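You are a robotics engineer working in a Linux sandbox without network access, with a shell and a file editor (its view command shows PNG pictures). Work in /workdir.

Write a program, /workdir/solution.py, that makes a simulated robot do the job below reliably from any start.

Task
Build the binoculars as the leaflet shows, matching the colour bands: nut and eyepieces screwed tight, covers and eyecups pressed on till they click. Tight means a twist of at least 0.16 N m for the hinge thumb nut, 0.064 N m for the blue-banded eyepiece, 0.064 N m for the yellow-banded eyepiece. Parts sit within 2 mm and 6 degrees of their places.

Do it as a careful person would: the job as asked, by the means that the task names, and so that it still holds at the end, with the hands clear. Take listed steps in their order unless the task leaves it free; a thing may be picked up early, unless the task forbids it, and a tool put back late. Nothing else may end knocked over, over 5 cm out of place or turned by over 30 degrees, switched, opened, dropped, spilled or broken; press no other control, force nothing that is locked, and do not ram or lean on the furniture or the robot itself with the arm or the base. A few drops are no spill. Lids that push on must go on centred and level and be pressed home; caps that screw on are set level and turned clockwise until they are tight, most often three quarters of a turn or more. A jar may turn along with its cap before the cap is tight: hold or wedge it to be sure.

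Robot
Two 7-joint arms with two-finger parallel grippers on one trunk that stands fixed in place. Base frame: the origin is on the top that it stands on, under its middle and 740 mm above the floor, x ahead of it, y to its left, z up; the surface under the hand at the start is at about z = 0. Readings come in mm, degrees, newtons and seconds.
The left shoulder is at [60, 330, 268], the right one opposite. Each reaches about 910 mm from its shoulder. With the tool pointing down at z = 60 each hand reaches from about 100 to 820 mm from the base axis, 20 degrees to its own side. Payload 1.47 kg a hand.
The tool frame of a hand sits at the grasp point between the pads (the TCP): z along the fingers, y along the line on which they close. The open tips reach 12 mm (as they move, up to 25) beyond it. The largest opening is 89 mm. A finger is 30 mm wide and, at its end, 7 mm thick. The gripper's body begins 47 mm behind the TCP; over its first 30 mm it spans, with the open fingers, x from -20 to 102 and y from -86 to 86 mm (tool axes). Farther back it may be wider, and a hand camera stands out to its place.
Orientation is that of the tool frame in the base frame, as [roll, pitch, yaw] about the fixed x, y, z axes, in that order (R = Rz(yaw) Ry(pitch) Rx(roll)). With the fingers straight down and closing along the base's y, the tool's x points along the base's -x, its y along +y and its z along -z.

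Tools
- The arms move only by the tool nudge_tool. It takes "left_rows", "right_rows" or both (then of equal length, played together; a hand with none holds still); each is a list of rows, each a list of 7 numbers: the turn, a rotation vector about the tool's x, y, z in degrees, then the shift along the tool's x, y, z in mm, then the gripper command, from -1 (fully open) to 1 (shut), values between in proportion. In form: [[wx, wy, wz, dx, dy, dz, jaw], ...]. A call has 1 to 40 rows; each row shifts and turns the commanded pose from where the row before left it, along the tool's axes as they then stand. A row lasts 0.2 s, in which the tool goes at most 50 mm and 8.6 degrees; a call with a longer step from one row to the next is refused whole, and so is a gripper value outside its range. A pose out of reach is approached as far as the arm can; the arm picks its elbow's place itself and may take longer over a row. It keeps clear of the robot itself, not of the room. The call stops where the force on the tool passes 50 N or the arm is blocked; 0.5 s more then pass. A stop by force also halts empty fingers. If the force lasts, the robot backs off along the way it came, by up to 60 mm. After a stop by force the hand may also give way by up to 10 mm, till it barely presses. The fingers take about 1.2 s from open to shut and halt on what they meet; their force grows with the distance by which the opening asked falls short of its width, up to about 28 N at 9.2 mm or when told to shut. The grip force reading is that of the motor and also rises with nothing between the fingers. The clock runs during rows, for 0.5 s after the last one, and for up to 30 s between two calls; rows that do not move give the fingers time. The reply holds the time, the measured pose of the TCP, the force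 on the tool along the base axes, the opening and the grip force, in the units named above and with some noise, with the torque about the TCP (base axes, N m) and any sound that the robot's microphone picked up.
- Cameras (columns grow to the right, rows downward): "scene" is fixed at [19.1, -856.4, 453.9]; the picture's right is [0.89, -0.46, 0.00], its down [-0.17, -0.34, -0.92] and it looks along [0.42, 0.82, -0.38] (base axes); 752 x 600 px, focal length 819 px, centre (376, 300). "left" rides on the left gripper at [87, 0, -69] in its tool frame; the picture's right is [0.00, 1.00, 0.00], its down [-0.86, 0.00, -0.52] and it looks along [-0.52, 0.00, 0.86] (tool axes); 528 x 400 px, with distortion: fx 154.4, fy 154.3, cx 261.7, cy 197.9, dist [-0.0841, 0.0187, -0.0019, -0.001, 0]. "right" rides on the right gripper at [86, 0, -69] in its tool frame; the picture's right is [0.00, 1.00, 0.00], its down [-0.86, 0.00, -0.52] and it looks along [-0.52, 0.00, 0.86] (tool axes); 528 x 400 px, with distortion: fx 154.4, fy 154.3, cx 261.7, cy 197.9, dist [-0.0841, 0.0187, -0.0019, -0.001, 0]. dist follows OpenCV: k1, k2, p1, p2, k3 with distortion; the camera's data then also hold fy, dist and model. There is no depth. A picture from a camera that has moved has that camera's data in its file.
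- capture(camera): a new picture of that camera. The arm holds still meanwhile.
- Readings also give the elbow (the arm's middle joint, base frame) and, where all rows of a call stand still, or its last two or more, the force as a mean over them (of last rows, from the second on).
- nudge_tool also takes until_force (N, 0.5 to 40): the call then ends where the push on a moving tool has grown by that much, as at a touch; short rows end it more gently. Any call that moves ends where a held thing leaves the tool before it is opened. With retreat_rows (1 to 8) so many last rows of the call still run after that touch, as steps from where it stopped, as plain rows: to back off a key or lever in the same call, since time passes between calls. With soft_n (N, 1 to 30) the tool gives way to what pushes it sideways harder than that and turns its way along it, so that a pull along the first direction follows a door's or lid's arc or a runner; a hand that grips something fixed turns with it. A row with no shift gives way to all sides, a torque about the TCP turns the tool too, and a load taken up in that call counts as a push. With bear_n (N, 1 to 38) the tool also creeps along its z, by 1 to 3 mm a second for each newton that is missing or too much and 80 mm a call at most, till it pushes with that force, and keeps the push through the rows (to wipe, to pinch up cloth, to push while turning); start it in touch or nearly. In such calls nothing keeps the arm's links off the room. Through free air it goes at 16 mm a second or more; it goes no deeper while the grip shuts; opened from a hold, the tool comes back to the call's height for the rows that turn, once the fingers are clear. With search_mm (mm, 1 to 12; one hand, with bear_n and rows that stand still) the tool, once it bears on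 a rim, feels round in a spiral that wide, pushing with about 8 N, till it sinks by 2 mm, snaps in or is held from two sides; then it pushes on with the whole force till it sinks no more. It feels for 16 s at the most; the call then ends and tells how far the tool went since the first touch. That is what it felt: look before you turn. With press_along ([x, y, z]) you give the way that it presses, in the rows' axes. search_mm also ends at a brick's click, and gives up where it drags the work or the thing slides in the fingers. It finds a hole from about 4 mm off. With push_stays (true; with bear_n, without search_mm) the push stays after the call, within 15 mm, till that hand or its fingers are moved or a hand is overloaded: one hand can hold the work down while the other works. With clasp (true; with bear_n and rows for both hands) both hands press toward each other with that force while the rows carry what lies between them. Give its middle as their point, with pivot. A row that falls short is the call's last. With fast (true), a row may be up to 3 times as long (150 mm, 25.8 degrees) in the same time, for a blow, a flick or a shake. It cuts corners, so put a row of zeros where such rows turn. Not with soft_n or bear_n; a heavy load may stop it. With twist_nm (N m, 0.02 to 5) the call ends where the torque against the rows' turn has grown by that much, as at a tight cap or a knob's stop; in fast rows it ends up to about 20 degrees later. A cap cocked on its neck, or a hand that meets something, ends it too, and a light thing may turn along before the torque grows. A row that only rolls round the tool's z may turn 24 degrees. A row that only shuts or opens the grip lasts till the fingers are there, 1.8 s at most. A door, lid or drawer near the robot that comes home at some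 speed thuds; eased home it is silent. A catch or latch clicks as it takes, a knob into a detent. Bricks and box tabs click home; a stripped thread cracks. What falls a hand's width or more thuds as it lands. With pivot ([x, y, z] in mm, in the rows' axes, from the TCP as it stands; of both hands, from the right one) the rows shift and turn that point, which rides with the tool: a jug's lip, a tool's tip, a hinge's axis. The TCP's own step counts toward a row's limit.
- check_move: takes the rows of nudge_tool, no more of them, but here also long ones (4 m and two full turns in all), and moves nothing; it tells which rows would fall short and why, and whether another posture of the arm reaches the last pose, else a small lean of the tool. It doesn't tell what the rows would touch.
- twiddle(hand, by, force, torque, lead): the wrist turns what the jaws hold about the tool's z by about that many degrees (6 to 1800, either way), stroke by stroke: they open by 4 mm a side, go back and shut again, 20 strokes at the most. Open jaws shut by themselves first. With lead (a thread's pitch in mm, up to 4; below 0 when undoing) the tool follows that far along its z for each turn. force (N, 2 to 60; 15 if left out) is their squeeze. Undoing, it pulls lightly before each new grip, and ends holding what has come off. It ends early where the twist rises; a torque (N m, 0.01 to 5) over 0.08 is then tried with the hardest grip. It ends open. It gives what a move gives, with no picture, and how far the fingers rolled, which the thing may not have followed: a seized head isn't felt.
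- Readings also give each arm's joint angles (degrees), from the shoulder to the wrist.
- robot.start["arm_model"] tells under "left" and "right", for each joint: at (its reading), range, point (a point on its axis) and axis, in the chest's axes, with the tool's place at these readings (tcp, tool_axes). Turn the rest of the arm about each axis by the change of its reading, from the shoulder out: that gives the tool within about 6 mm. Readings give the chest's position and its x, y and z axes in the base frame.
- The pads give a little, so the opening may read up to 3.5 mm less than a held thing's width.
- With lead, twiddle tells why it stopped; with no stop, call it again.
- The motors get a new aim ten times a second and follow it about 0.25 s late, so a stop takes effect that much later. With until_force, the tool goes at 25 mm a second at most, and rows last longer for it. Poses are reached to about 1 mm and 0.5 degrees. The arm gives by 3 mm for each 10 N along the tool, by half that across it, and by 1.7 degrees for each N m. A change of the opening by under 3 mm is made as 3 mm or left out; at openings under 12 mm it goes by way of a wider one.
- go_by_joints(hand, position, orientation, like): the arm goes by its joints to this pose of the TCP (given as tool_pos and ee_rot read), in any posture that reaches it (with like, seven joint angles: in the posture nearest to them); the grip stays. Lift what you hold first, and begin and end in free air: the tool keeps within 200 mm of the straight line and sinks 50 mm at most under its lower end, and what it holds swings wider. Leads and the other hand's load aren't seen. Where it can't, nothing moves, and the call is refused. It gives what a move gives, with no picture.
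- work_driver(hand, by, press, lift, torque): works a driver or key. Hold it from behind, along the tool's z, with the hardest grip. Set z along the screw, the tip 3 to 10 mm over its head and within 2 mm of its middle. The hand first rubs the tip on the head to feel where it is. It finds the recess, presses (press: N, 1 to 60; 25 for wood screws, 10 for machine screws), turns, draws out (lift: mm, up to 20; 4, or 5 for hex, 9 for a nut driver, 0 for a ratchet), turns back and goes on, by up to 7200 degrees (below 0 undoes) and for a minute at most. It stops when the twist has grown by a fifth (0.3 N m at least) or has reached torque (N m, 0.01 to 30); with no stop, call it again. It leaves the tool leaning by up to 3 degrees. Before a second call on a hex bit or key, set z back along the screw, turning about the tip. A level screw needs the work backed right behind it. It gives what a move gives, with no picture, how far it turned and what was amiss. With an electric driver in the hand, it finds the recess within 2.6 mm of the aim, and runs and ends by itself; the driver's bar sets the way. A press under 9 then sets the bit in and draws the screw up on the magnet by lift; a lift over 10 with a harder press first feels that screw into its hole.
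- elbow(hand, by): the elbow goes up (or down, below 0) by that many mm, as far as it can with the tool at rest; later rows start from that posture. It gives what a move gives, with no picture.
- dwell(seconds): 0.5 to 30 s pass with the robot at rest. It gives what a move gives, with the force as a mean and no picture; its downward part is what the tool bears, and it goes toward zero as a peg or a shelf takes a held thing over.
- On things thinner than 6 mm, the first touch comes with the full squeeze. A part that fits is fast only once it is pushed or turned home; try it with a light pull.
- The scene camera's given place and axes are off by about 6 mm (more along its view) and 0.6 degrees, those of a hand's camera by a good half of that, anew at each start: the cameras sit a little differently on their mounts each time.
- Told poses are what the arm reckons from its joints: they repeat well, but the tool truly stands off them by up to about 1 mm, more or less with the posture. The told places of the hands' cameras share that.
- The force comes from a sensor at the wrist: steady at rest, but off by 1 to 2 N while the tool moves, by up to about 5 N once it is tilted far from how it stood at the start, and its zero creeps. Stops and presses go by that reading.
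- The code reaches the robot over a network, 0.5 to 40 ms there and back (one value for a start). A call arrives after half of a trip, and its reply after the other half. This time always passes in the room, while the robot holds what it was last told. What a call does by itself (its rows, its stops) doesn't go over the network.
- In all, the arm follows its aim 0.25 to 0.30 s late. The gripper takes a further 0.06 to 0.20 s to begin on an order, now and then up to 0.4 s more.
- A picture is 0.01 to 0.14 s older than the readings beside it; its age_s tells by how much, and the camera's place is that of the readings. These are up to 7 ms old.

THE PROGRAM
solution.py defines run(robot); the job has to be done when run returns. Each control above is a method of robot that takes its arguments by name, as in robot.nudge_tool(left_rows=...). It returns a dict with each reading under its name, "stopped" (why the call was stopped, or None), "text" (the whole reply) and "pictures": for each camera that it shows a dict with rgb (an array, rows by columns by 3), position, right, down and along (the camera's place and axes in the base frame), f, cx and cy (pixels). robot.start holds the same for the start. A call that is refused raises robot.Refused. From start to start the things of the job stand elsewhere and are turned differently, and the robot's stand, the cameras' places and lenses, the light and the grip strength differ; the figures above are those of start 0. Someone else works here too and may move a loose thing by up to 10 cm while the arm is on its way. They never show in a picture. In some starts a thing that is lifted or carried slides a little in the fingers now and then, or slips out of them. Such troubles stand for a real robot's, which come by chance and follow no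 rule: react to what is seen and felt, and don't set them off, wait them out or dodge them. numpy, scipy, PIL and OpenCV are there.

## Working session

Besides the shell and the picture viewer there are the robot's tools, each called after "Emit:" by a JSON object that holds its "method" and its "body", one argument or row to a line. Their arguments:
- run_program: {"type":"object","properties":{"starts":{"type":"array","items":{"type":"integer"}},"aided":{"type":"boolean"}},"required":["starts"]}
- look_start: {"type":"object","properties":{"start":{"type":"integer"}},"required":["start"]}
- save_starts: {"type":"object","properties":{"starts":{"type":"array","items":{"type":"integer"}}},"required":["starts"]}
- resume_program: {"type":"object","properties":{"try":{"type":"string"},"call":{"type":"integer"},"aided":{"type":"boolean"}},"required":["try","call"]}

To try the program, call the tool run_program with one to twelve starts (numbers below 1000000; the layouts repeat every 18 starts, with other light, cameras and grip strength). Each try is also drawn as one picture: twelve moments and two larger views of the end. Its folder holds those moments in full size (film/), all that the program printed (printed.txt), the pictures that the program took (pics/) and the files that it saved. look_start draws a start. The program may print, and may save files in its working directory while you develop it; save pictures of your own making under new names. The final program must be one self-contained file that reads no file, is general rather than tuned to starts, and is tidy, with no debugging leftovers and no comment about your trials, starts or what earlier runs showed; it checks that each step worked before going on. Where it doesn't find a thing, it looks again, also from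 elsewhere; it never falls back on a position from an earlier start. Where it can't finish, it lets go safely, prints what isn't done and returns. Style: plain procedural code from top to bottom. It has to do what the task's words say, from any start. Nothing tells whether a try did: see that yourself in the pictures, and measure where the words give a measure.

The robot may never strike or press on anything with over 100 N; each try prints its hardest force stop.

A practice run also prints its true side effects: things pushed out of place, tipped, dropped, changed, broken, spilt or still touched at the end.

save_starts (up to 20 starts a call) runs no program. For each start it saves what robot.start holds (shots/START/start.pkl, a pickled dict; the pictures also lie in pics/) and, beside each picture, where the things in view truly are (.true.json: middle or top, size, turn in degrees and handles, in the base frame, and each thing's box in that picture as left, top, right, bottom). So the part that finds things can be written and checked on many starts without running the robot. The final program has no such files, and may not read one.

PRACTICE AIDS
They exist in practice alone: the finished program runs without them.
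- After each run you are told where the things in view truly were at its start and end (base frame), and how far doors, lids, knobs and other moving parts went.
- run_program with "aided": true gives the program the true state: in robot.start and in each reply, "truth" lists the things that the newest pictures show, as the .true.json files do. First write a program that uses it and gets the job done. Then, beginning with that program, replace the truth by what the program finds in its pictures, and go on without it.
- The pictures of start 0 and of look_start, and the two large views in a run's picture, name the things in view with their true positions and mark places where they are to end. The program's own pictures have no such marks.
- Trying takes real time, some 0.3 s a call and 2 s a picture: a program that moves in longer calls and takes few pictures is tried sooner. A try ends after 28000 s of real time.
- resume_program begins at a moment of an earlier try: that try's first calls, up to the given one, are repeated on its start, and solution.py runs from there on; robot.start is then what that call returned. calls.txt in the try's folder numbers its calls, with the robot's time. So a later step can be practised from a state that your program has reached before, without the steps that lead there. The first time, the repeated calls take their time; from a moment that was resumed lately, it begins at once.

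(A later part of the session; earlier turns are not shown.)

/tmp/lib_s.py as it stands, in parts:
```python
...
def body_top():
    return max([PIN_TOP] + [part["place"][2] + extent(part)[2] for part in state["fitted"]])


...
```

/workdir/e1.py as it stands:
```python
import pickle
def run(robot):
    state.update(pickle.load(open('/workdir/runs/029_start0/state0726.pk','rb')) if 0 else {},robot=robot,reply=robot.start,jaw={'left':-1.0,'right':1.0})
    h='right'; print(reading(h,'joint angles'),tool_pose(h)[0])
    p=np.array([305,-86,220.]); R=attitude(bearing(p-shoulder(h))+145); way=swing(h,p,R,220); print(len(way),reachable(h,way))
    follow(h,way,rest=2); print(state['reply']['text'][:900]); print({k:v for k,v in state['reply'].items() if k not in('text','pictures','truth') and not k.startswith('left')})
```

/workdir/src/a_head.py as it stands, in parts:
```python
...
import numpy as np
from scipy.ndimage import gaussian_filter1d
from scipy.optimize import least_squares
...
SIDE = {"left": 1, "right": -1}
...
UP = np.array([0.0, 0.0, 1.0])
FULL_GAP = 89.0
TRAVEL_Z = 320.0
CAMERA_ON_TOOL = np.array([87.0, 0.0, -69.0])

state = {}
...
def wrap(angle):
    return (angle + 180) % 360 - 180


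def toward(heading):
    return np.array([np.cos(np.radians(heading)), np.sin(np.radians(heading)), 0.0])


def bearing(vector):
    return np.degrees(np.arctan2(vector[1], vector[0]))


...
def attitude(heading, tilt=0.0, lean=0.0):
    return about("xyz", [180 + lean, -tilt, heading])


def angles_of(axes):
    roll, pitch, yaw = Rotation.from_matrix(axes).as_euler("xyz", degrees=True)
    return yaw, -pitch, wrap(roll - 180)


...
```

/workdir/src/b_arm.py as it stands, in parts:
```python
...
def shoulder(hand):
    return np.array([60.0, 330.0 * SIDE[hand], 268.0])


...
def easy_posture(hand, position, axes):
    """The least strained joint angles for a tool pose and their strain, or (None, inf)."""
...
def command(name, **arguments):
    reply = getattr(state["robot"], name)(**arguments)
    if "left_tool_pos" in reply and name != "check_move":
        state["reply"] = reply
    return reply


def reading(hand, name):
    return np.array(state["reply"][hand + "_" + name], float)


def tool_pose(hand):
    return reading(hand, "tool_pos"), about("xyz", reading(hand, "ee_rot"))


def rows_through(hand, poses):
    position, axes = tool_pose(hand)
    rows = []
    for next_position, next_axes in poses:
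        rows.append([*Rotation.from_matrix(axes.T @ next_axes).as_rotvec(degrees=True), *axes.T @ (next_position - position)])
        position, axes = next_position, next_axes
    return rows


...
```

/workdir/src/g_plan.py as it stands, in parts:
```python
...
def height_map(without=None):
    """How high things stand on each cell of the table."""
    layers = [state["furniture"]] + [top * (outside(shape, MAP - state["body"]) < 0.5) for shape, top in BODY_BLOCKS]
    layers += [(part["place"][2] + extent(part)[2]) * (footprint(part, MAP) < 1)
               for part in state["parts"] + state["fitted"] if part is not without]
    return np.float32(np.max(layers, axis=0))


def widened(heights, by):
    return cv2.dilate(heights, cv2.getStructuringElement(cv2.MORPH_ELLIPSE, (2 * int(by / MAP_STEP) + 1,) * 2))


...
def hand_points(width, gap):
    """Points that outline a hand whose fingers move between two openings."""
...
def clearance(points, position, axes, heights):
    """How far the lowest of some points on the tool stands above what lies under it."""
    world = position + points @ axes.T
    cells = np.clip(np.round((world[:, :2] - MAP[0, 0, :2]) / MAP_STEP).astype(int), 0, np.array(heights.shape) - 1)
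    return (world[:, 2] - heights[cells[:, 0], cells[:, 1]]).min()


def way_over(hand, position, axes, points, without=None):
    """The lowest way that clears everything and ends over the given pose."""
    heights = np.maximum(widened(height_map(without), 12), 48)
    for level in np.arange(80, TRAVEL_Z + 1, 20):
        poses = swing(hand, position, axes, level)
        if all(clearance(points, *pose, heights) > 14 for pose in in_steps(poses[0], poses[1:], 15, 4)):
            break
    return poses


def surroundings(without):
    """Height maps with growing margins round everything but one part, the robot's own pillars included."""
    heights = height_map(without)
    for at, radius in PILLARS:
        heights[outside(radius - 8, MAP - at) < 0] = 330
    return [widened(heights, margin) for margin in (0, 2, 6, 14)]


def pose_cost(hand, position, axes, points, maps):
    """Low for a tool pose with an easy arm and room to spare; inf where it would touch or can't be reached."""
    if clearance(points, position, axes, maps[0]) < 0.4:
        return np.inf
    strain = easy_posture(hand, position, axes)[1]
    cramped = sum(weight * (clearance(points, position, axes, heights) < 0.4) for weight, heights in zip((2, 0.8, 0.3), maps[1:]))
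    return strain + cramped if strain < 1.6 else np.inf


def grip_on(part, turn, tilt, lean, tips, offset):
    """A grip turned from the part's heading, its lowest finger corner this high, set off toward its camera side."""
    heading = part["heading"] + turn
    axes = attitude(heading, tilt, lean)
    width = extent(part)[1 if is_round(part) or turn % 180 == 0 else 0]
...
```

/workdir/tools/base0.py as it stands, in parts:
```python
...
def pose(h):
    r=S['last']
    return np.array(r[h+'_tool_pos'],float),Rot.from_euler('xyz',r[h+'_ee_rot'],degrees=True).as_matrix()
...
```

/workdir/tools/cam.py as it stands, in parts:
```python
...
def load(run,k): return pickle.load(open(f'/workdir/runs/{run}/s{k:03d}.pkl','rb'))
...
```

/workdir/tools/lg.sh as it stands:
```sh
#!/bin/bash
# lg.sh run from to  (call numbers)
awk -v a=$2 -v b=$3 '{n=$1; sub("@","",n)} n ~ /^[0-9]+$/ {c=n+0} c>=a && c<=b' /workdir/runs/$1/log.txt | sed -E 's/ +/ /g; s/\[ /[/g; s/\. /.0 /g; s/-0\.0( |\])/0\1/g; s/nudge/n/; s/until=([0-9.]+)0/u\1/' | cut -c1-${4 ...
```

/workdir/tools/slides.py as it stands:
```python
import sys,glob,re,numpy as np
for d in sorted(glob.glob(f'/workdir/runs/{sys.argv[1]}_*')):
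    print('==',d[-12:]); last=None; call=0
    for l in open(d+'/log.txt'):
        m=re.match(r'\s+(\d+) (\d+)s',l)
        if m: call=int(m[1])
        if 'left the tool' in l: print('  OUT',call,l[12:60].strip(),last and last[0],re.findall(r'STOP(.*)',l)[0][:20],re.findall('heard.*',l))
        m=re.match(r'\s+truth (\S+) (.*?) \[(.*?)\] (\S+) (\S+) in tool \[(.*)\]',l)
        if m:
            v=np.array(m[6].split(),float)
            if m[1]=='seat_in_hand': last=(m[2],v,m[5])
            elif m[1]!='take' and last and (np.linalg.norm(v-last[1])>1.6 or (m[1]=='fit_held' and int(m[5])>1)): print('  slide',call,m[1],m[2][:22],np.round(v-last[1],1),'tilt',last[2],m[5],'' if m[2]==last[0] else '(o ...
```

```bash
cd /workdir && tools/lg.sh 029_start0 697 800 170 | grep -v SHORT | head -120
```

```text
 697 1102s r n9 u2.5 [305.0 -13.9 170.6] [-179.9 0.2 0.0 ] F [-0.4 0.8 1.0 ] M [-0.12, -0.04, 0.02] gap 13.7 STOP stopped in row 6 (right hand): the force on the tool cha
@697 1102s touch_top right [305.0 -13.9 145.7] range(0, 360, 30) 14 -> -0.05 cpu0
@697 1102s fasten <right seat blue eyepiece [220.8 140.2] -19 spec[210 0 0 22 0] c0.4 held[-0.2 0.1 46.8]> [-11.0 36.0 123.] 0.02 -> True cpu0
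@697 1102s fit_held <right seat blue eyepiece [220.8 140.2] -19 spec[210 0 0 22 0] c0.4 held[-0.2 0.1 46.8]> [-11.0 36.0 123.] 129 -> True cpu0
@697 1102s do_step blue eyepiece [-11.0 36.0 123.] 129 -> True cpu2
@698 1102s choose_grip yellow eyepiece [-11.0 -36.0 123.] [0] -> <right stand yellow eyepiece [182.7 -221.9] 24 spec[0.0 -30.0 0.0 2.6 9.0 ] c0.8> cpu0
 699 1104s r n1 [304.9 -13.8 170.6] [-179.9 -0.2 0.2] F [-0.4 0.5 0.8] M [-0.07, -0.06, 0.02] gap 35.6 
 700 1109s r n24 [181.3 -221.5 199.6] [24.1 -30.0 0.0 ] F [-0.4 0.2 0.8] M [-0.01, -0.09, 0.04] gap 35.6 
 truth take yellow-banded eyepiece [182.0, -222.0, 12.0] -157.0 90 in tool [94.2 0.7 162.2]
 measured <yellow eyepiece [182.6 -221.9] 23 fit0.92 sup0.71 lying>
 702 1111s r n4 [193.4 -216.9 99.9] [23.7 -30.2 0.3] F [-0.5 0.0 1.5] M [0.04, -0.16, 0.04] gap 35.6 
 703 1112s r n3 u4.0 [192.8 -217.5 70.8] [23.5 -29.7 -0.1] F [-0.2 0.1 1.3] M [0.02, -0.12, 0.03] gap 35.6 
 truth take yellow-banded eyepiece [182.0, -222.0, 12.0] -157.0 90 in tool [19.0 -0.3 56.9]
 measured <yellow eyepiece [182.5 -222.0 ] 23 fit0.92 sup0.73 lying>
 705 1114s r n2 [193.7 -217.9 60.2] [23.7 -30.1 0.3] F [0.3 0.4 1.0 ] M [-0.04, -0.04, 0.05] gap 35.6 
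 706 1114s r n1 [192.7 -217.4 61.4] [23.4 -30.2 -0.5] F [-0.1 0.8 0.9] M [-0.09, -0.06, 0.08] gap 35.6 
 707 1115s r n1 [193.3 -216.3 60.1] [23.0 -29.8 -0.1] F [-0.4 0.4 1.1] M [-0.02, -0.13, 0.05] gap 35.6 
 708 1116s r n1 [192.8 -217.7 61.2] [23.8 -30.1 0.4] F [-0.3 0.4 1.3] M [-0.02, -0.12, 0.05] gap 35.6 
 709 1118s r n10 u4.0 [192.4 -218.2 30.9] [23.5 -29.9 -0.1] F [-0.6 0.6 1.0 ] M [-0.06, -0.14, 0.08] gap 35.6 
 710 1120s r n1 [192.4 -218.2 30.9] [23.5 -29.9 -0.1] F [-0.4 0.6 0.9] M [-0.05, -0.1, 0.06] gap 24.1 
 truth seat_in_hand yellow-banded eyepiece [182.0, -222.0, 12.0] -67.0 90 in tool [-0.2 -0.7 21.9]
@711 1120s take <right stand yellow eyepiece [182.5 -222.0 ] 23 spec[0.0 -30.0 0.0 2.6 9.0 ] c0.8 held[-15.2 -0.1 30.9]> -> True cpu0
 720 1123s r n3 [192.5 -218.1 42.8] [23.5 -29.8 -0.1] F [-0.4 0.5 1.2] M [-0.03, -0.13, 0.06] gap 24.1 
 721 1128s r n21 [166.1 61.1 140.5] [105.5 60.0 0.7] F [-0.4 0.0 0.7] M [-0.11, -0.05, -0.03] gap 24.1 
 722 1133s r n26 u4.0 [166.3 62.6 39.1] [106.7 60.1 -0.6] F [-0.3 -0.2 0.5] M [-0.09, -0.05, -0.02] gap 24.1 
 truth put_down yellow-banded eyepiece [161.0, 81.0, 28.0] -72.0 0 in tool [-0.1 0 22.1]
 724 1136s r n19 u2.5 [165.6 62.2 28.9] [107.1 60.1 -0.5] F [-0.6 -0.1 1.3] M [-0.09, -0.07, -0.07] gap 24.1 STOP stopped in row 12 (right hand): the force on the tool ch
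 725 1137s r n1 [165.6 62.2 28.9] [107.1 60.1 -0.5] F [-0.6 -0.2 0.8] M [-0.1, -0.07, -0.06] gap 36.1 
 726 1139s r n5 [178.0 16.7 56.3] [107.0 59.9 -0.5] F [-0.4 -0.1 0.6] M [-0.07, -0.05, -0.04] gap 36.1 
@726 1139s put_down <right stand yellow eyepiece [160.0 80.] 16 spec[0.0 -30.0 0.0 2.6 9.0 ] c0.8 held[-15.2 -0.1 30.9]> [-11.0 -36.0 123.] -> True cpu2
@727 1139s choose_grip yellow eyepiece [-11.0 -36.0 123.] [0] -> <right seat yellow eyepiece [160.0 80.] 16 spec[0 0 0 22 0] c0.3> cpu0
 728 1140s r n1 [178.3 17.0 56.0 ] [106.9 60.0 -0.4] F [-0.3 0.0 0.6] M [-0.09, -0.04, -0.03] gap 36.1 
 729 1145s r n17 [161.1 78.1 129.8] [18.2 1.1 0.0 ] F [-0.4 0.6 0.6] M [-0.09, -0.05, 0.01] gap 36.1 
 truth take yellow-banded eyepiece [160.0, 80.0, 18.0] -72.0 0 in tool [-2.6 -2.1 111.8]
 measured <yellow eyepiece [160.1 80.3] 16 fit0.92 sup0.58>
 731 1147s r n2 [160.6 80.8 100.0 ] [16.2 0 0.0 ] F [-0.1 0.7 0.8] M [-0.11, 0.0, 0.02] gap 36.1 
 732 1148s r n3 u4.0 [159.0 79.9 78.6] [16.2 0 0.0 ] F [-0.1 0.4 0.7] M [-0.07, -0.01, 0.02] gap 36.1 
 truth take yellow-banded eyepiece [160.0, 80.0, 18.0] -72.0 0 in tool [1.0 0.2 60.6]
 measured <yellow eyepiece [160.3 80.2] 16 fit0.92 sup0.62>
 734 1149s r n1 [160.5 80.1 68.9] [16.7 0.1 0.0 ] F [-0.1 0.1 0.7] M [-0.03, -0.01, 0.02] gap 36.1 
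 735 1151s r n8 u4.0 [160.7 79.8 47.4] [16.2 0 0.0 ] F [-0.3 0.5 0.9] M [-0.09, -0.04, 0.02] gap 36.1 
 736 1152s r n1 [160.7 79.7 47.4] [16.2 0 0.0 ] F [-0.1 0.6 1.1] M [-0.12, -0.01, 0.02] gap 24.1 
 truth seat_in_hand yellow-banded eyepiece [160.0, 80.0, 18.0] -72.0 1 in tool [-0.6 -0.5 29.4]
@737 1152s take <right seat yellow eyepiece [160.3 80.2] 16 spec[0 0 0 22 0] c0.3 held[-0.3 0.0 47.7]> -> True cpu0
 738 1154s r n3 [160.8 80.2 59.1] [16.2 0 0.1] F [-0.1 0.6 0.3] M [-0.11, 0.0, 0.01] gap 24.1 
 739 1158s r n28 [256.2 -5.8 219.2] [113.0 0.1 0.0 ] F [-0.5 0.7 0.7] M [-0.12, -0.06, 0.01] gap 24.1 
@739 1158s fit_held <right seat yellow eyepiece [160.3 80.2] 16 spec[0 0 0 22 0] c0.3 held[-0.3 0.0 47.7]> [-11.0 -36.0 123.] 129 -> False cpu0
 741 1160s r n8 [159.6 59.7 119.9] [75.9 0.1 0.1] F [-0.4 0.5 0.4] M [-0.08, -0.05, 0.01] gap 24.1 
 742 1164s r n16 u4.0 [159.8 59.3 56.0 ] [75.4 -0.5 -0.3] F [0.0 0.5 0.6] M [-0.08, 0.0, 0.02] gap 24.1 
 truth put_down yellow-banded eyepiece [160.0, 59.0, 27.0] -13.0 1 in tool [0.0 0.1 29.0 ]
 744 1167s r n17 u2.5 [160.6 60.4 47.3] [75.4 0.1 0.1] F [0.0 0.5 0.9] M [-0.09, -0.02, 0.01] gap 24.1 STOP stopped in row 11 (right hand): the force on the tool changed 
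 745 1168s r n1 [160.6 60.4 47.3] [75.4 0.1 0.1] F [-0.3 0.5 0.5] M [-0.09, -0.04, 0.01] gap 35.6 
 746 1170s r n5 [160.6 59.8 102.6] [75.4 0.2 0.1] F [-0.6 0.6 0.8] M [-0.1, -0.08, 0.01] gap 35.6 
@746 1170s put_down <right seat yellow eyepiece [160.0 60.] 76 spec[0 0 0 22 0] c0.3 held[-0.3 0.0 47.7]> [-11.0 -36.0 123.] -> True cpu0
@747 1170s choose_grip yellow eyepiece [-11.0 -36.0 123.] [0] -> <right seat yellow eyepiece [160.0 60.] 76 spec[0 0 0 22 0] c0.3> cpu0
 748 1170s r n1 [160.4 59.8 102.3] [75.4 0.1 0.1] F [-0.7 0.6 0.7] M [-0.09, -0.1, 0.01] gap 35.6 
 749 1172s r n4 [159.4 60.8 130.0 ] [75.9 0.1 0.1] F [-0.5 0.6 0.5] M [-0.09, -0.07, 0.01] gap 35.6 
 truth take yellow-banded eyepiece [160.0, 60.0, 18.0] -13.0 0 in tool [-0.8 1.0 112.0 ]
 measured <yellow eyepiece [161.6 60.6] 76 fit0.92 sup0.50>
 751 1173s r n2 [162.2 59.9 100.2] [75.4 -0.1 -0.4] F [-0.2 0.3 0.5] M [-0.05, -0.02, 0.01] gap 35.6 
 752 1174s r n3 u4.0 [161.4 60.6 78.5] [75.9 0 0.1] F [-0.2 0.5 1.0 ] M [-0.08, -0.01, 0.01] gap 35.6 
 truth take yellow-banded eyepiece [160.0, 60.0, 18.0] -13.0 0 in tool [-0.9 -1.1 60.5]
 measured <yellow eyepiece [159.8 59.4] 76 fit0.92 sup0.57>
 754 1175s r n1 [159.4 59.2 69.2] [75.4 0.1 0.1] F [-0.4 0.3 1.0 ] M [-0.06, -0.05, 0.02] gap 35.6 
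 755 1176s r n1 [160.0 59.9 69.0 ] [75.7 -0.3 0.2] F [0.1 0.3 0.7] M [-0.04, 0.02, 0.01] gap 35.6 
 756 1177s r n1 [160.3 59.7 69.0 ] [75.7 -0.1 0.1] F [-0.2 0.6 0.9] M [-0.09, -0.02, 0.02] gap 35.6 
 757 1177s r n1 [159.7 58.8 69.0 ] [75.6 0.3 -0.5] F [-0.1 0.5 0.7] M [-0.08, -0.01, 0.01] gap 35.6 
 758 1180s r n8 u4.0 [159.5 60.0 46.1] [75.6 -0.2 0.2] F [-0.3 0.0 0.9] M [-0.01, -0.04, 0.02] gap 35.6 
 759 1181s r n1 [159.5 60.0 46.1] [75.6 -0.2 0.2] F [-0.2 0.1 1.1] M [-0.03, -0.02, 0.02] gap 24.1 
 truth seat_in_hand yellow-banded eyepiece [160.0, 60.0, 18.0] -13.0 0 in tool [0.2 0.6 28.1]
@760 1181s take <right seat yellow eyepiece [159.8 59.4] 76 spec[0 0 0 22 0] c0.3 held[-0.4 0.2 46.4]> -> True cpu0
 761 1182s r n3 [159.2 59.6 58.3] [75.6 -0.2 0.2] F [-0.4 0.2 0.4] M [-0.04, -0.06, 0.01] gap 24.1 
 762 1185s r n21 [225.8 13.1 219.6] [118.4 -0.1 -0.1] F [-0.6 0.5 0.5] M [-0.09, -0.08, 0.02] gap 24.1 
@762 1185s fit_held <right seat yellow eyepiece [159.8 59.4] 76 spec[0 0 0 22 0] c0.3 held[-0.4 0.2 46.4]> [-11.0 -36.0 123.] 129 -> False cpu0
 764 1188s r n9 [159.6 59.8 119.7] [75.7 -0.3 -0.1] F [0.1 0.5 0.6] M [-0.08, 0.03, 0.01] gap 24.1 
 765 1191s r n17 u4.0 [160.1 61.1 54.8] [75.8 0.3 0.3] F [0.1 0.4 1.0 ] M [-0.07, 0.03, 0.02] gap 24.1 
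 truth put_down yellow-banded eyepiece [160.0, 62.0, 27.0] -12.0 0 in tool [0.7 -0.2 27.8]
 767 1194s r n17 u2.5 [159.5 61.3 45.8] [75.6 0.1 0.2] F [-0.3 0.4 1.0 ] M [-0.07, -0.02, 0.02] gap 24.1 STOP stopped in row 12 (right hand): the force on the tool change
 768 1195s r n1 [159.5 61.3 45.7] [75.6 0.1 0.2] F [-0.2 0.4 0.8] M [-0.08, -0.02, 0.02] gap 35.6 
 769 1197s r n5 [160.1 60.6 101.3] [75.6 0.2 0.2] F [-0.2 0.7 0.6] M [-0.12, -0.03, 0.01] gap 35.6 
@769 1197s put_down <right seat yellow eyepiece [160.0 60.] 76 spec[0 0 0 22 0] c0.3 held[-0.4 0.2 46.4]> [-11.0 -36.0 123.] -> True cpu0
@770 1197s choose_grip yellow eyepiece [-11.0 -36.0 123.] [0] -> <right seat yellow eyepiece [160.0 60.] 76 spec[0 0 0 22 0] c0.3> cpu0
 771 1198s r n1 [159.8 60.7 100.9] [75.6 0.1 0.2] F [-0.2 0.7 0.6] M [-0.12, -0.02, 0.01] gap 35.6 
 772 1199s r n4 [160.0 60.9 129.9] [75.6 0 -0.3] F [-0.5 0.5 0.6] M [-0.09, -0.07, 0.01] gap 35.6 
 truth take yellow-banded eyepiece [160.0, 62.0, 18.0] -13.0 0 in tool [1.1 -0.9 111.9]
 measured <yellow eyepiece [160.9 62.3] 76 fit0.92 sup0.50>
 774 1201s r n2 [160.6 62.1 100.3] [75.5 0 0.2] F [-0.1 0.6 1.0 ] M [-0.09, 0.0, 0.02] gap 35.6 
 775 1202s r n3 u4.0 [161.6 62.0 78.5] [75.4 0 0.2] F [0.0 0.5 0.9] M [-0.09, 0.01, 0.02] gap 35.6 
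 truth take yellow-banded eyepiece [160.0, 62.0, 18.0] -13.0 0 in tool [-0.4 -1.3 60.5]
 measured <yellow eyepiece [160.7 61.8] 76 fit0.92 sup0.55>
 777 1203s r n1 [160.3 61.7 68.7] [76.0 -0.2 -0.3] F [-0.4 0.5 1.4] M [-0.08, -0.06, 0.02] gap 35.6 
 778 1204s r n1 [160.7 61.7 69.1] [75.5 0 0.2] F [-0.2 0.7 0.6] M [-0.11, -0.03, 0.02] gap 35.6 
 779 1206s r n8 u4.0 [160.9 62.0 46.6] [75.5 0 0.2] F [-0.2 0.3 0.9] M [-0.06, -0.03, 0.02] gap 35.6 
 780 1207s r n1 [160.9 61.9 46.5] [75.5 0.5 0.0 ] F [-0.2 0.3 0.8] M [-0.05, -0.03, 0.02] gap 24.1 
 truth seat_in_hand yellow-banded eyepiece [161.0, 61.0, 18.0] -13.0 1 in tool [-1.1 0.3 28.5]
@781 1207s take <right seat yellow eyepiece [160.7 61.8] 76 spec[0 0 0 22 0] c0.3 held[-0.6 0 46.8]> -> True cpu0
 782 1208s r n3 [160.9 61.7 59.1] [75.4 0.5 0.0 ] F [-0.4 0.4 0.2] M [-0.07, -0.05, 0.01] gap 24.1 
 783 1211s r n21 [225.8 14.9 219.4] [118.2 0 -0.2] F [-0.2 0.4 -0.1] M [-0.06, -0.03, 0.01] gap 24.1 
@783 1211s fit_held <right seat yellow eyepiece [160.7 61.8] 76 spec[0 0 0 22 0] c0.3 held[-0.6 0 46.8]> [-11.0 -36.0 123.] 129 -> False cpu0
 785 1214s r n9 [159.7 60.3 120.9] [75.8 0 0.1] F [-0.2 0.6 0.5] M [-0.09, -0.03, 0.01] gap 24.1 
 786 1217s r n17 u4.0 [160.0 60.3 55.9] [75.8 0 0.1] F [-0.5 0.7 0.6] M [-0.1, -0.06, 0.02] gap 24.1 
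 truth put_down yellow-banded eyepiece [160.0, 60.0, 28.0] -12.0 1 in tool [-0.3 0.1 27.9]
 788 1220s r n18 u2.5 [160.1 60.8 46.6] [75.3 0 0.1] F [-0.5 0.5 1.2] M [-0.08, -0.07, 0.02] gap 24.1 STOP stopped in row 11 (right hand): the force on the tool changed b
 789 1221s r n1 [160.0 60.8 46.5] [75.3 0 0.1] F [-0.5 0.4 0.8] M [-0.06, -0.07, 0.02] gap 35.6 
 790 1223s r n5 [159.8 60.4 101.5] [75.3 0.1 0.1] F [-0.3 0.3 0.5] M [-0.05, -0.04, 0.01] gap 35.6 
@790 1223s put_down <right seat yellow eyepiece [160.0 60.] 76 spec[0 0 0 22 0] c0.3 held[-0.6 0 46.8]> [-11.0 -36.0 123.] -> True cpu0
@791 1223s choose_grip yellow eyepiece [-11.0 -36.0 123.] [0] -> <right seat yellow eyepiece [160.0 60.] 76 spec[0 0 0 22 0] c0.3> cpu0
 792 1224s r n1 [159.8 60.6 101.4] [75.3 0 0.1] F [-0.4 0.2 0.5] M [-0.03, -0.05, 0.01] gap 35.6 
 793 1225s r n4 [159.8 59.6 130.3] [75.8 0 0.1] F [-0.2 0.4 0.4] M [-0.07, -0.02, 0.01] gap 35.6 
 truth take yellow-banded eyepiece [159.0, 60.0, 18.0] -13.0 0 in tool [0.2 -0.7 112.3]
 measured <yellow eyepiece [159.5 58.5] 76 fit0.92 sup0.48>
 795 1226s r n2 [159.4 58.9 99.4] [75.8 -0.2 -0.4] F [-0.1 0.5 0.8] M [-0.07, 0.0, 0.02] gap 35.6 
 796 1228s r n3 u4.0 [160.0 58.7 79.5] [75.7 -0.1 0.1] F [-0.4 0.4 0.7] M [-0.06, -0.05, 0.02] gap 35.6 
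 truth take yellow-banded eyepiece [159.0, 60.0, 18.0] -13.0 0 in tool [1.1 -1.2 61.5]
 measured <yellow eyepiece [159.1 59.2] 76 fit0.92 sup0.57>
 798 1229s r n2 [158.6 59.4 69.5] [75.2 0.4 0.0 ] F [-0.4 0.6 0.8] M [-0.11, -0.05, 0.02] gap 35.6 
 799 1230s r n1 [159.7 58.6 68.2] [75.8 -0.1 0.1] F [-0.5 0.3 0.8] M [-0.04, -0.07, 0.01] gap 35.6 
 800 1230s r n1 [158.7 59.1 69.3] [75.7 0 0.1] F [-0.4 0.7 0.7] M [-0.11, -0.05, 0.02] gap 35.6 
```

```bash
cd /workdir && python3 tools/slides.py 029; for r in 1 6; do echo == $r; grep -E '^@|left the tool|heard' runs/029_start$r/log.txt | sed -E 's/ +/ /g; s/\[ /[/g' | grep -E 'cover|left the tool|thud' | cut -c1-170 | head -28; done
```

```text
== s/029_start0
== s/029_start1
  slide 323 fit_held blue-banded prism cove [ 0.  -0.3  6. ] tilt 0 1 
  OUT 397 4s l nudge15 [460.  399.9 178.9] [ 9.7 -0.2  0. blue-banded prism cover  stopped in row 15 ( []
== s/029_start2
  slide 109 fit_held hinge thumb nut [-1.5 -0.5 -0.3] tilt 0 0 
  slide 221 put_down mounted prism [1.9 0.2 2.3] tilt 0 0 
== s/029_start4
== s/029_start5
  slide 206 fit_held mounted prism [-1.9  0.8  0.2] tilt 0 0 
  slide 360 fit_held blue-banded prism cove [2.2 1.3 0.3] tilt 0 0 
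  slide 538 fit_held blue-banded eyepiece [0.3 0.  2.5] tilt 1 0 
  slide 614 put_down blue-banded eyepiece [-0.1 -0.5  5.7] tilt 1 3 
  slide 847 put_down yellow-banded eyepiece [-0.2  0.8  1.7] tilt 0 0 
== s/029_start6
  slide 224 fit_held mounted prism [1.1 1.  2.3] tilt 0 0 
  slide 302 put_down mounted prism [1.2 0.3 2.2] tilt 0 0 
  slide 387 fit_held bare prism [ 1.  -1.5 -0.3] tilt 0 0 
  slide 484 put_down bare prism [ 0.8 -1.4  1.7] tilt 0 1 
  slide 896 put_down blue-banded prism cove [-2.5 -0.8 -0.4] tilt 101 104 
  OUT 969 14s l nudge3 [265.2  48.9 162.6] [40.9 -0.1  0. blue-banded prism cover  stopped in row 3 (l []
  OUT 1005 377s l nudge5 [ 248.9 -216.5   99.3] [-162.1   6 yellow-banded prism cover  stopped in row 5 (l []
  slide 1127 put_down yellow-banded prism co [ 0.1 -1.6  1.5] tilt 0 90 
  slide 1144 fit_held yellow-banded prism co [ 2.1 -1.   0.7] tilt 90 90 
  slide 1224 put_down yellow-banded prism co [2.2 0.4 0. ] tilt 90 90 
  slide 1244 fit_held yellow-banded prism co [-0.1  0.   1.3] tilt 90 90 
  slide 1340 fit_held yellow-banded prism co [ 0.6 -0.7  0.6] tilt 90 90 
  slide 1446 fit_held yellow-banded prism co [ 0.3 -1.1  0.3] tilt 90 90 
  slide 1523 put_down yellow-banded prism co [ 1.1 -0.4  2. ] tilt 90 93 
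  slide 1540 fit_held yellow-banded prism co [ 0.1 -1.5  0.5] tilt 90 90 
  slide 1650 fit_held yellow-banded prism co [-0.2 -0.9 -0.2] tilt 90 90 
== 1
@287 510s choose_grip blue cover [0. 46. 59.2] [0] -> <left stand blue cover [448.9 393.9] 50 spec[0 -30 0 13 -3] c0.4> cpu0
@299 525s take <left stand blue cover [449.1 393.7] 51 spec[0 -30 0 13 -3] c0.4 held[-24.7 -0.1 24.7]> -> True cpu0
@307 542s put_down <left stand blue cover [540. 440.] -77 spec[0 -30 0 13 -3] c0.4 held[-24.7 -0.1 24.7]> [0. 46. 59.2] -> True cpu0
@308 542s choose_grip blue cover [0. 46. 59.2] [0] -> <left seat blue cover [540. 440.] -77 spec[90 0 0 21 0] c0.4> cpu0
@321 558s take <left seat blue cover [540.1 440.2] -77 spec[90 0 0 21 0] c0.4 held[0.1 0.1 41.3]> -> True cpu0
@394 649s feel_in <left seat blue cover [540.1 440.2] -77 spec[90 0 0 21 0] c0.4 held[0.1 0.1 41.3]> [315.9 45.9 100.6] [90.1 -0. 0. ] 44.80 -> False cpu0
@394 649s fit_held <left seat blue cover [540.1 440.2] -77 spec[90 0 0 21 0] c0.4 held[0.1 0.1 41.3]> [0. 46. 59.2] 104 -> False cpu0
 397 654s l nudge15 [460. 399.9 178.9] [9.7 -0.2 0. ] F [0.4 0.1 -0.3] M [-0.04, 0.03, 0.02] gap 21.7 STOP stopped in row 15 (left hand): the held thing left the tool; th
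@397 654s put_down <left seat blue cover [540.1 440.2] -77 spec[90 0 0 21 0] c0.4 held[0.1 0.1 41.3]> [0. 46. 59.2] -> False cpu0
@431 728s choose_grip blue cover [0. 46. 59.2] [1] -> <left stand blue cover [430.1 470.1] 151 spec[0 -30 0 13 -3] c1.1> cpu0
@444 745s take <left stand blue cover [431.9 469.7] 148 spec[0 -30 0 13 -3] c1.1 held[-24.4 -0. 23.6]> -> True cpu0
@452 763s put_down <left stand blue cover [540. 440.] -77 spec[0 -30 0 13 -3] c1.1 held[-24.4 -0. 23.6]> [0. 46. 59.2] -> True cpu0
@453 763s choose_grip blue cover [0. 46. 59.2] [1] -> <left seat blue cover [540. 440.] -77 spec[90 0 0 21 0] c0.4> cpu0
@466 779s take <left seat blue cover [539.6 440.1] -77 spec[90 0 0 21 0] c0.4 held[-0.5 -0.1 42.5]> -> True cpu0
@473 801s feel_in <left seat blue cover [539.6 440.1] -77 spec[90 0 0 21 0] c0.4 held[-0.5 -0.1 42.5]> [316.2 46.5 101.8] [90.1 -0. 0. ] 44.80 -> True cpu0
@499 831s fasten <left seat blue cover [539.6 440.1] -77 spec[90 0 0 21 0] c0.4 held[-0.5 -0.1 42.5]> [0. 46. 59.2] 0.03 -> False cpu0
@499 831s fit_held <left seat blue cover [539.6 440.1] -77 spec[90 0 0 21 0] c0.4 held[-0.5 -0.1 42.5]> [0. 46. 59.2] 104 -> False cpu0
@531 887s choose_grip blue cover [0. 46. 59.2] [2] -> None cpu0
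@563 950s choose_grip blue cover [0. 46. 59.2] [2] -> None cpu0
@563 950s do_step blue cover [0. 46. 59.2] 104 -> False cpu37
== 6
@641 898s choose_grip blue cover [0. 46. 59.2] [0] -> <right move blue cover [75.5 177.1] 240 spec[90 -15 0 30 0] c2.8> cpu3
@651 918s take <right move blue cover [77.9 176. ] 236 spec[90 -15 0 30 0] c2.8 held[8.3 -35.5 21.4]> -> True cpu0
@671 918s put_down <right move blue cover [77.9 176. ] 236 spec[90 -15 0 30 0] c2.8 held[8.3 -35.5 21.4]> [0. 46. 59.2] -> False cpu3
@730 992s choose_grip blue cover [0. 46. 59.2] [1] -> <right move blue cover [76.2 177.2] 239 spec[90 -15 0 30 0] c2.8> cpu3
@743 1013s take <right move blue cover [78.4 176.9] 235 spec[90 -15 0 30 0] c2.8 held[8.8 -35.5 20.7]> -> True cpu0
@763 1013s put_down <right move blue cover [78.4 176.9] 235 spec[90 -15 0 30 0] c2.8 held[8.8 -35.5 20.7]> [0. 46. 59.2] -> False cpu3
@822 1086s choose_grip blue cover [0. 46. 59.2] [2] -> <right move blue cover [75.5 178.8] 238 spec[90 -15 0 15 0] c2.8> cpu4
@824 1097s take <right move blue cover [75.5 178.8] 238 spec[90 -15 0 15 0] c2.8> -> False cpu0
@879 1168s choose_grip blue cover [0. 46. 59.2] [3] -> <right move blue cover [75.3 178. ] 240 spec[90 -15 0 15 0] c2.8> cpu3
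@889 1188s take <right move blue cover [77.1 177.8] 235 spec[90 -15 0 15 0] c2.8 held[4.7 -35.5 6. ]> -> True cpu0
@900 1207s put_down <right move blue cover [400. -120.] -148 spec[90 -15 0 15 0] c2.8 held[4.7 -35.5 6. ]> [0. 46. 59.2] -> True cpu1
@903 1214s choose_grip blue cover [0. 46. 59.2] [3] -> <left stand blue cover [400. -120.] -148 spec[0 -30 0 13 -3] c0.6> cpu0
@916 1234s take <left stand blue cover [413.3 -102.7] -151 spec[0 -30 0 13 -3] c0.6 held[-24.8 -0.1 25.5]> -> True cpu0
@924 1252s put_down <left stand blue cover [400. -80.] -10 spec[0 -30 0 13 -3] c0.6 held[-24.8 -0.1 25.5]> [0. 46. 59.2] -> True cpu0
@929 1255s choose_grip blue cover [0. 46. 59.2] [3] -> <left seat blue cover [400. -80.] -10 spec[90 0 0 21 0] c0.4> cpu0
@942 1270s take <left seat blue cover [399. -79.4] -10 spec[90 0 0 21 0] c0.4 held[0.1 0. 42.2]> -> True cpu0
@949 1288s feel_in <left seat blue cover [399. -79.4] -10 spec[90 0 0 21 0] c0.4 held[0.1 0. 42.2]> [265.8 47.1 101.1] [90.1 -0. 0. ] 44.80 -> True cpu0
 969 1314s l nudge3 [265.2 48.9 162.6] [40.9 -0.1 0. ] F [-0.5 -0.2 -0.2] M [0.03, -0.08, 0.01] gap 32.9 STOP stopped in row 3 (left hand): the held thing left the tool; 
@969 1314s fasten <left seat blue cover [399. -79.4] -10 spec[90 0 0 21 0] c0.4 held[0.1 0. 42.2]> [0. 46. 59.2] 0.01 -> True cpu0
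@969 1314s fit_held <left seat blue cover [399. -79.4] -10 spec[90 0 0 21 0] c0.4 held[0.1 0. 42.2]> [0. 46. 59.2] 104 -> True cpu0
@969 1314s do_step blue cover [0. 46. 59.2] 104 -> True cpu57
@970 1314s choose_grip yellow cover [0. -46. 59.2] [0] -> <left stand yellow cover [194.3 -289.6] 80 spec[0 -30 0 13 -3] c0.9> cpu0
@980 1327s take <left stand yellow cover [193.3 -291. ] 83 spec[0 -30 0 13 -3] c0.9 held[-22.8 0. 24.2]> -> True cpu0
 1005 1377s l nudge5 [248.9 -216.5 99.3] [-162.1 60.2 0.3] F [-0.7 0.7 0.2] M [-0.01, -0.05, 0.18] gap 35.3 STOP stopped in row 5 (left hand): the held thing left the too
@1005 1377s put_down <left stand yellow cover [193.3 -291. ] 83 spec[0 -30 0 13 -3] c0.9 held[-22.8 0. 24.2]> [0. -46. 59.2] -> False cpu2
@1041 1446s choose_grip yellow cover [0. -46. 59.2] [1] -> <left move yellow cover [224.2 -232.5] 289 spec[90 0 0 30 0] c2.4> cpu1
@1053 1468s take <left move yellow cover [226.5 -232. ] 288 spec[90 0 0 30 0] c2.4> -> False cpu0
@1088 1540s choose_grip yellow cover [0. -46. 59.2] [2] -> <left move yellow cover [228. -240.5] 282 spec[0 0 0 30 0] c2.4> cpu1
```

```bash
cd /workdir && cp -r src src_029 && python3 - <<'EOF'
import re
p='src/b_arm.py'; s=open(p).read()
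head=s[:s.index('def rows_through')]
s=head+'''def turned(axes, spin):
    return axes @ Rotation.from_rotvec(spin, degrees=True).as_matrix()


def spin_between(axes, other_axes):
    return Rotation.from_matrix(axes.T @ other_axes).as_rotvec(degrees=True)


def rows_through(hand, poses):
    return [[*spin_between(axes, next_axes), *axes.T @ (next_position - position)]
            for (position, axes), (next_position, next_axes) in zip([state["aim"][hand]] + poses, poses)]


def arrived(hand, position, axes):
    now, now_axes = tool_pose(hand)
    return np.linalg.norm(now - position) < 7 and np.linalg.norm(spin_between(now_axes, axes)) < 3


def nudge(hand, rows, **options):
    """Plays rows of six numbers with the jaws as they are; tells whether the hand was stopped or fell short.

    Rows start from the commanded pose, which no reading gives, so it is tracked here and drawn toward the measured one.
    """
    start, axes = position, _ = state["aim"][hand]
    for row in rows:
        position, axes = position + axes @ row[3:], turned(axes, row[:3])
    reply = command("nudge_tool", **{hand + "_rows": [[*map(float, row), state["jaw"][hand]] for row in rows]}, **options)
    halted = bool(reply["stopped"]) or not arrived(hand, position, axes)
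    now, now_axes = tool_pose(hand)
    trust = 0 if halted else 0.75
    state["aim"][hand] = (now + (position - now) * trust * np.exp(-np.linalg.norm(position - start) / 150),
                          turned(now_axes, trust * spin_between(now_axes, axes)))
    return halted


def follow(hand, poses, step=45.0, rest=0, **options):
    """Moves through the poses in steps that a row can make; tells whether the hand was stopped or fell short."""
    steps = []
    for (position, axes), (next_position, next_axes) in zip([state["aim"][hand]] + poses, poses):
        shift, spin = next_position - position, spin_between(axes, next_axes)
        count = int(max(np.linalg.norm(shift) / step, np.linalg.norm(spin) / 8.2)) + 1
        steps += [(position + share * shift, turned(axes, share * spin)) for share in np.arange(1, count + 1) / count]
    rows = rows_through(hand, steps + steps[-1:] * rest)
    return any(nudge(hand, rows[first:first + 40], **options) for first in range(0, len(rows), 40))


def feel_to(hand, position, axes, step=4.0, force=4.0):
    """Moves gently; tells whether the hand met something on the way."""
    return follow(hand, [(position, axes)], step=step, until_force=force)


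def rise(hand, by, **options):
    position, axes = state["aim"][hand]
    return follow(hand, [(position + by * UP, axes)], step=min(by / 2, 20), **options)


def set_gap(hand, gap):
    state["jaw"][hand] = float(np.clip(1 - 2 * gap / FULL_GAP, -1, 1))
    nudge(hand, [np.zeros(6)])


def swing(hand, position, axes):
    """Poses at the table's height, half a row apart, that lead round the shoulder from the tool's place to a pose."""
    joints = easy_posture(hand, position, axes)[0]
    ends = []
    for (point, frame), roll in ((state["aim"][hand], reading(hand, "joint angles")[6]),
                                 ((position, axes), 0.0 if joints is None else joints[6])):
        offset = point - shoulder(hand)
        heading, tilt, lean = angles_of(frame)
        twist = roll * SIDE[hand] + wrap(heading - bearing(offset) - roll * SIDE[hand])
        ends.append(np.array([np.hypot(*offset[:2]), bearing(offset), twist, tilt, lean]))
    change = ends[1] - ends[0]
    length = np.hypot(change[0], np.radians(change[1]) * max(ends[0][0], ends[1][0]))
    count = int(max(length / 37, np.linalg.norm([change[1] + change[2], *change[3:]]) / 7.9)) + 1
    return [(shoulder(hand) * [1, 1, 0] + radius * toward(azimuth), attitude(azimuth + twist, tilt, lean))
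            for radius, azimuth, twist, tilt, lean in np.linspace(ends[0], ends[1], 2 * count + 1)]


def reachable(hand, poses):
    poses = poses[:-4:len(poses) // 30 + 1] + poses[-4:]
    rows = [[*map(float, row), state["jaw"][hand]] for row in rows_through(hand, poses)]
    return hand + " hand would fall short" not in command("check_move", **{hand + "_rows": rows})


def tangled(hand):
    """Tells whether the elbow has swung far out or the wrist has turned over."""
    joints = reading(hand, "joint angles")
    return abs(joints[2]) * min(abs(joints[1]) / 15, 1) > 50 or abs(joints[4]) > 60 or joints[5] < 0
'''
s=s.replace("    start, axes = position, _ = state[\"aim\"][hand]\n","    position, axes = state[\"aim\"][hand]\n").replace("np.linalg.norm(position - start) / 150","np.linalg.norm(np.array(rows)[:, 3:].sum(0)) / 150")
open(p,'w').write(s)

p='src/g_plan.py'; s=open(p).read()
a=s.index('def way_over'); b=s.index('def surroundings')
s=s[:a]+'''def way_over(hand, position, axes, points, without=None):
    """A low way that clears everything and ends over the given pose."""
    heights = np.maximum(widened(height_map(without), 12), 48)
    poses = swing(hand, position, axes)
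    needed = np.array([14 - clearance(points, *pose, heights) for pose in poses])
    lowest = max(needed[-1], position[2])
    needed = maximum_filter1d(needed, 3)
    needed[[0, -1]] = np.maximum(needed[[0, -1]], [state["aim"][hand][0][2], lowest])
    count = np.arange(len(poses))
    levels = np.max(needed - 12 * abs(count - count[:, None]), axis=1)
    return [(place + level * UP, frame) for (place, frame), level in zip(poses + poses[-1:], [*levels, lowest])][::2] + [(poses[-1][0] + lowest * UP, axes)]


def travel(hand, position, axes, rest=0):
    """Takes an empty hand to a pose in free air; tells whether it got there."""
    gap = round(float(reading(hand, "finger_gap")))
    return not follow(hand, way_over(hand, position, axes, hand_points(gap, gap)) + [(position, axes)], rest=rest)


def park(hand):
    """Takes a hand out of the other's way and gives its arm an easy posture again."""
    position, axes = shoulder(hand) * [1, 1, 0] + 380 * toward(60 * SIDE[hand]) + 320 * UP, attitude(60 * SIDE[hand])
    if not arrived(hand, position, axes) and not travel(hand, position, axes):
        rise(hand, max(260 - tool_pose(hand)[0][2], 1), until_force=8)
    if (tangled(hand) or not arrived(hand, position, axes)) and tool_pose(hand)[0][2] > body_top() + 75:
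        command("go_by_joints", hand=hand, position=position.tolist(), orientation=[180, 0, 60 * SIDE[hand]],
                like=easy_posture(hand, position, axes)[0].tolist())
        state["aim"][hand] = tool_pose(hand)


'''+s[b:]
s=s.replace("    return [(place + level * UP, frame) for (place, frame), level in zip(poses + poses[-1:], [*levels, lowest])][::2] + [(poses[-1][0] + lowest * UP, axes)]\n",
"    way = [(place + level * UP, frame) for (place, frame), level in zip(poses, levels)]\n    return way[::2] + [(poses[-1][0] + lowest * UP, axes)]\n")
open(p,'w').write(s)
p='src/a_head.py'; s=open(p).read()
s=s.replace("import gaussian_filter1d","import gaussian_filter1d, maximum_filter1d").replace("TRAVEL_Z = 320.0\n","")
open(p,'w').write(s)
EOF
grep -n "go_by_joints" -r tools/*.py e1.py runs/013_start1/*.py 2>/dev/null | head -3; ls runs/029_start0 | grep -v view | head -30; grep -h -m2 -i "go_by_joints\|goj" runs/01[0-3]*/calls.txt | cut -c1-250 | head -3
```

```text
tools/base0.py:66:    try: r=call('go_by_joints',hand=h,position=[float(v) for v in p],orientation=[float(v) for v in Rot.from_matrix(R).as_euler('xyz',degrees=True)],**({'like':[float(v) for v in q]} if q is not None else {}))
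runs/013_start1/solution.py:66:    try: r=call('go_by_joints',hand=h,position=[float(v) for v in p],orientation=[float(v) for v in Rot.from_matrix(R).as_euler('xyz',degrees=True)],**({'like':[float(v) for v in q]} if q is not None else {}))
calls.txt
film
film.png
index.pk
log.txt
pics
printed.txt
solution.py
state0052.pk
state0078.pk
state0120.pk
state0217.pk
state0276.pk
state0301.pk
state0328.pk
state0361.pk
state0453.pk
state0477.pk
state0500.pk
state0544.pk
state0566.pk
state0593.pk
state0616.pk
state0697.pk
state0726.pk
state0746.pk
state0769.pk
state0790.pk
state0813.pk
state0836.pk
1 2.5 s go_by_joints
2 5.0 s go_by_joints
1 2.5 s go_by_joints
```

```bash
cd /workdir && for r in 0 1 2 4 5 6; do echo == $r; grep -E '^@.*take_stock' runs/029_start$r/log.txt | cut -d' ' -f1,2 | tr '\n' ' '; echo; done; python3 - <<'EOF'
import sys; sys.path.insert(0,'/workdir/tools')
import pickle,glob
for r,calls in ((0,(925,)),(4,(1093,)),(5,(923,)),(6,(1738,)),(1,(563,))):
    fs=sorted(glob.glob(f'/workdir/runs/029_start{r}/view*.pkl'))
    groups=[];cur=[]
    for f in fs:
        v=pickle.load(open(f,'rb'))
        if v['tag']=='view_from': cur.append((f,v))
        if (v['tag']!='view_from' and cur) or len(cur)==14 : 
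            groups.append(cur); cur=[]
    for g in groups:
        T={}
        for f,v in g:
            for t in v['truth'] or []:
                if 'cover' in t['name'] or 'eyepiece' in t['name']: T[t['name'][:1]+t['name'].split()[-1][:3]]=(t['centre'],t['yaw'],t['tilt'])
        print(r,g[0][0][-8:-4],len(g),{k:v for k,v in T.items() if v[2]!=90 and v[0][2]<80 or 'cov' in k and v[0][2]<80})
EOF
```

```text
== 0
@52 108s @252 472s 
== 1
@52 108s @429 711s @531 887s @563 950s 
== 2
@52 107s @270 496s @363 649s @413 742s @460 828s @596 1029s @641 1118s @688 1212s 
== 4
@51 107s @135 269s @172 351s 
== 5
@52 108s 
== 6
@51 106s @702 972s @795 1068s @856 1150s @1037 1430s @1085 1522s 
0 0005 14 {'bcov': ([407.0, 16.0, 29.0], -116.0, 90), 'ycov': ([277.0, -363.0, 29.0], 39.0, 90)}
0 0036 8 {'bcov': ([407.0, 16.0, 29.0], -116.0, 90), 'ycov': ([277.0, -363.0, 29.0], 39.0, 90)}
0 0224 14 {'bcov': ([407.0, 16.0, 29.0], -116.0, 90), 'ycov': ([277.0, -363.0, 29.0], 39.0, 90)}
4 0005 14 {'bcov': ([125.0, 93.0, 29.0], -156.0, 90), 'ycov': ([412.0, -277.0, 29.0], 27.0, 90)}
4 0035 8 {'bcov': ([125.0, 93.0, 29.0], -156.0, 90), 'ycov': ([412.0, -277.0, 29.0], 27.0, 90)}
4 0107 14 {'bcov': ([125.0, 93.0, 29.0], -156.0, 90), 'ycov': ([412.0, -277.0, 29.0], 27.0, 90)}
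4 0143 14 {'bcov': ([125.0, 93.0, 29.0], -156.0, 90), 'ycov': ([412.0, -277.0, 29.0], 27.0, 90)}
5 0005 14 {'bcov': ([299.0, 189.0, 29.0], -14.0, 90), 'ycov': ([231.0, -428.0, 29.0], -141.0, 90)}
5 0036 8 {'bcov': ([299.0, 189.0, 29.0], -14.0, 90), 'ycov': ([231.0, -428.0, 29.0], -141.0, 90)}
6 0005 14 {'bcov': ([76.0, 176.0, 29.0], -98.0, 90), 'ycov': ([193.0, -293.0, 29.0], 104.0, 90)}
6 0036 8 {'bcov': ([76.0, 176.0, 29.0], -98.0, 90), 'ycov': ([193.0, -293.0, 29.0], 104.0, 90)}
6 0674 14 {'bcov': ([76.0, 177.0, 29.0], -99.0, 90), 'ycov': ([193.0, -293.0, 29.0], 104.0, 90)}
6 0766 14 {'bcov': ([76.0, 178.0, 29.0], -99.0, 90), 'ycov': ([193.0, -293.0, 29.0], 104.0, 90)}
6 0827 14 {'bcov': ([76.0, 178.0, 29.0], -99.0, 90), 'ycov': ([193.0, -293.0, 29.0], 104.0, 90)}
6 1008 14 {'ycov': ([222.0, -224.0, 36.0], 18.0, 0)}
6 1056 14 {'ycov': ([225.0, -233.0, 36.0], 18.0, 0)}
1 0005 14 {'bcov': ([449.0, 393.0, 29.0], 72.0, 90), 'ycov': ([365.0, -356.0, 29.0], 43.0, 90)}
1 0036 8 {'bcov': ([449.0, 393.0, 29.0], 72.0, 90), 'ycov': ([365.0, -356.0, 29.0], 43.0, 90)}
1 0400 14 {'bcov': ([430.0, 470.0, 30.0], -121.0, 90), 'ycov': ([365.0, -356.0, 29.0], 43.0, 90)}
1 0502 14 {'ycov': ([365.0, -356.0, 29.0], 43.0, 90)}
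1 0534 14 {'ycov': ([365.0, -356.0, 29.0], 43.0, 90)}
```

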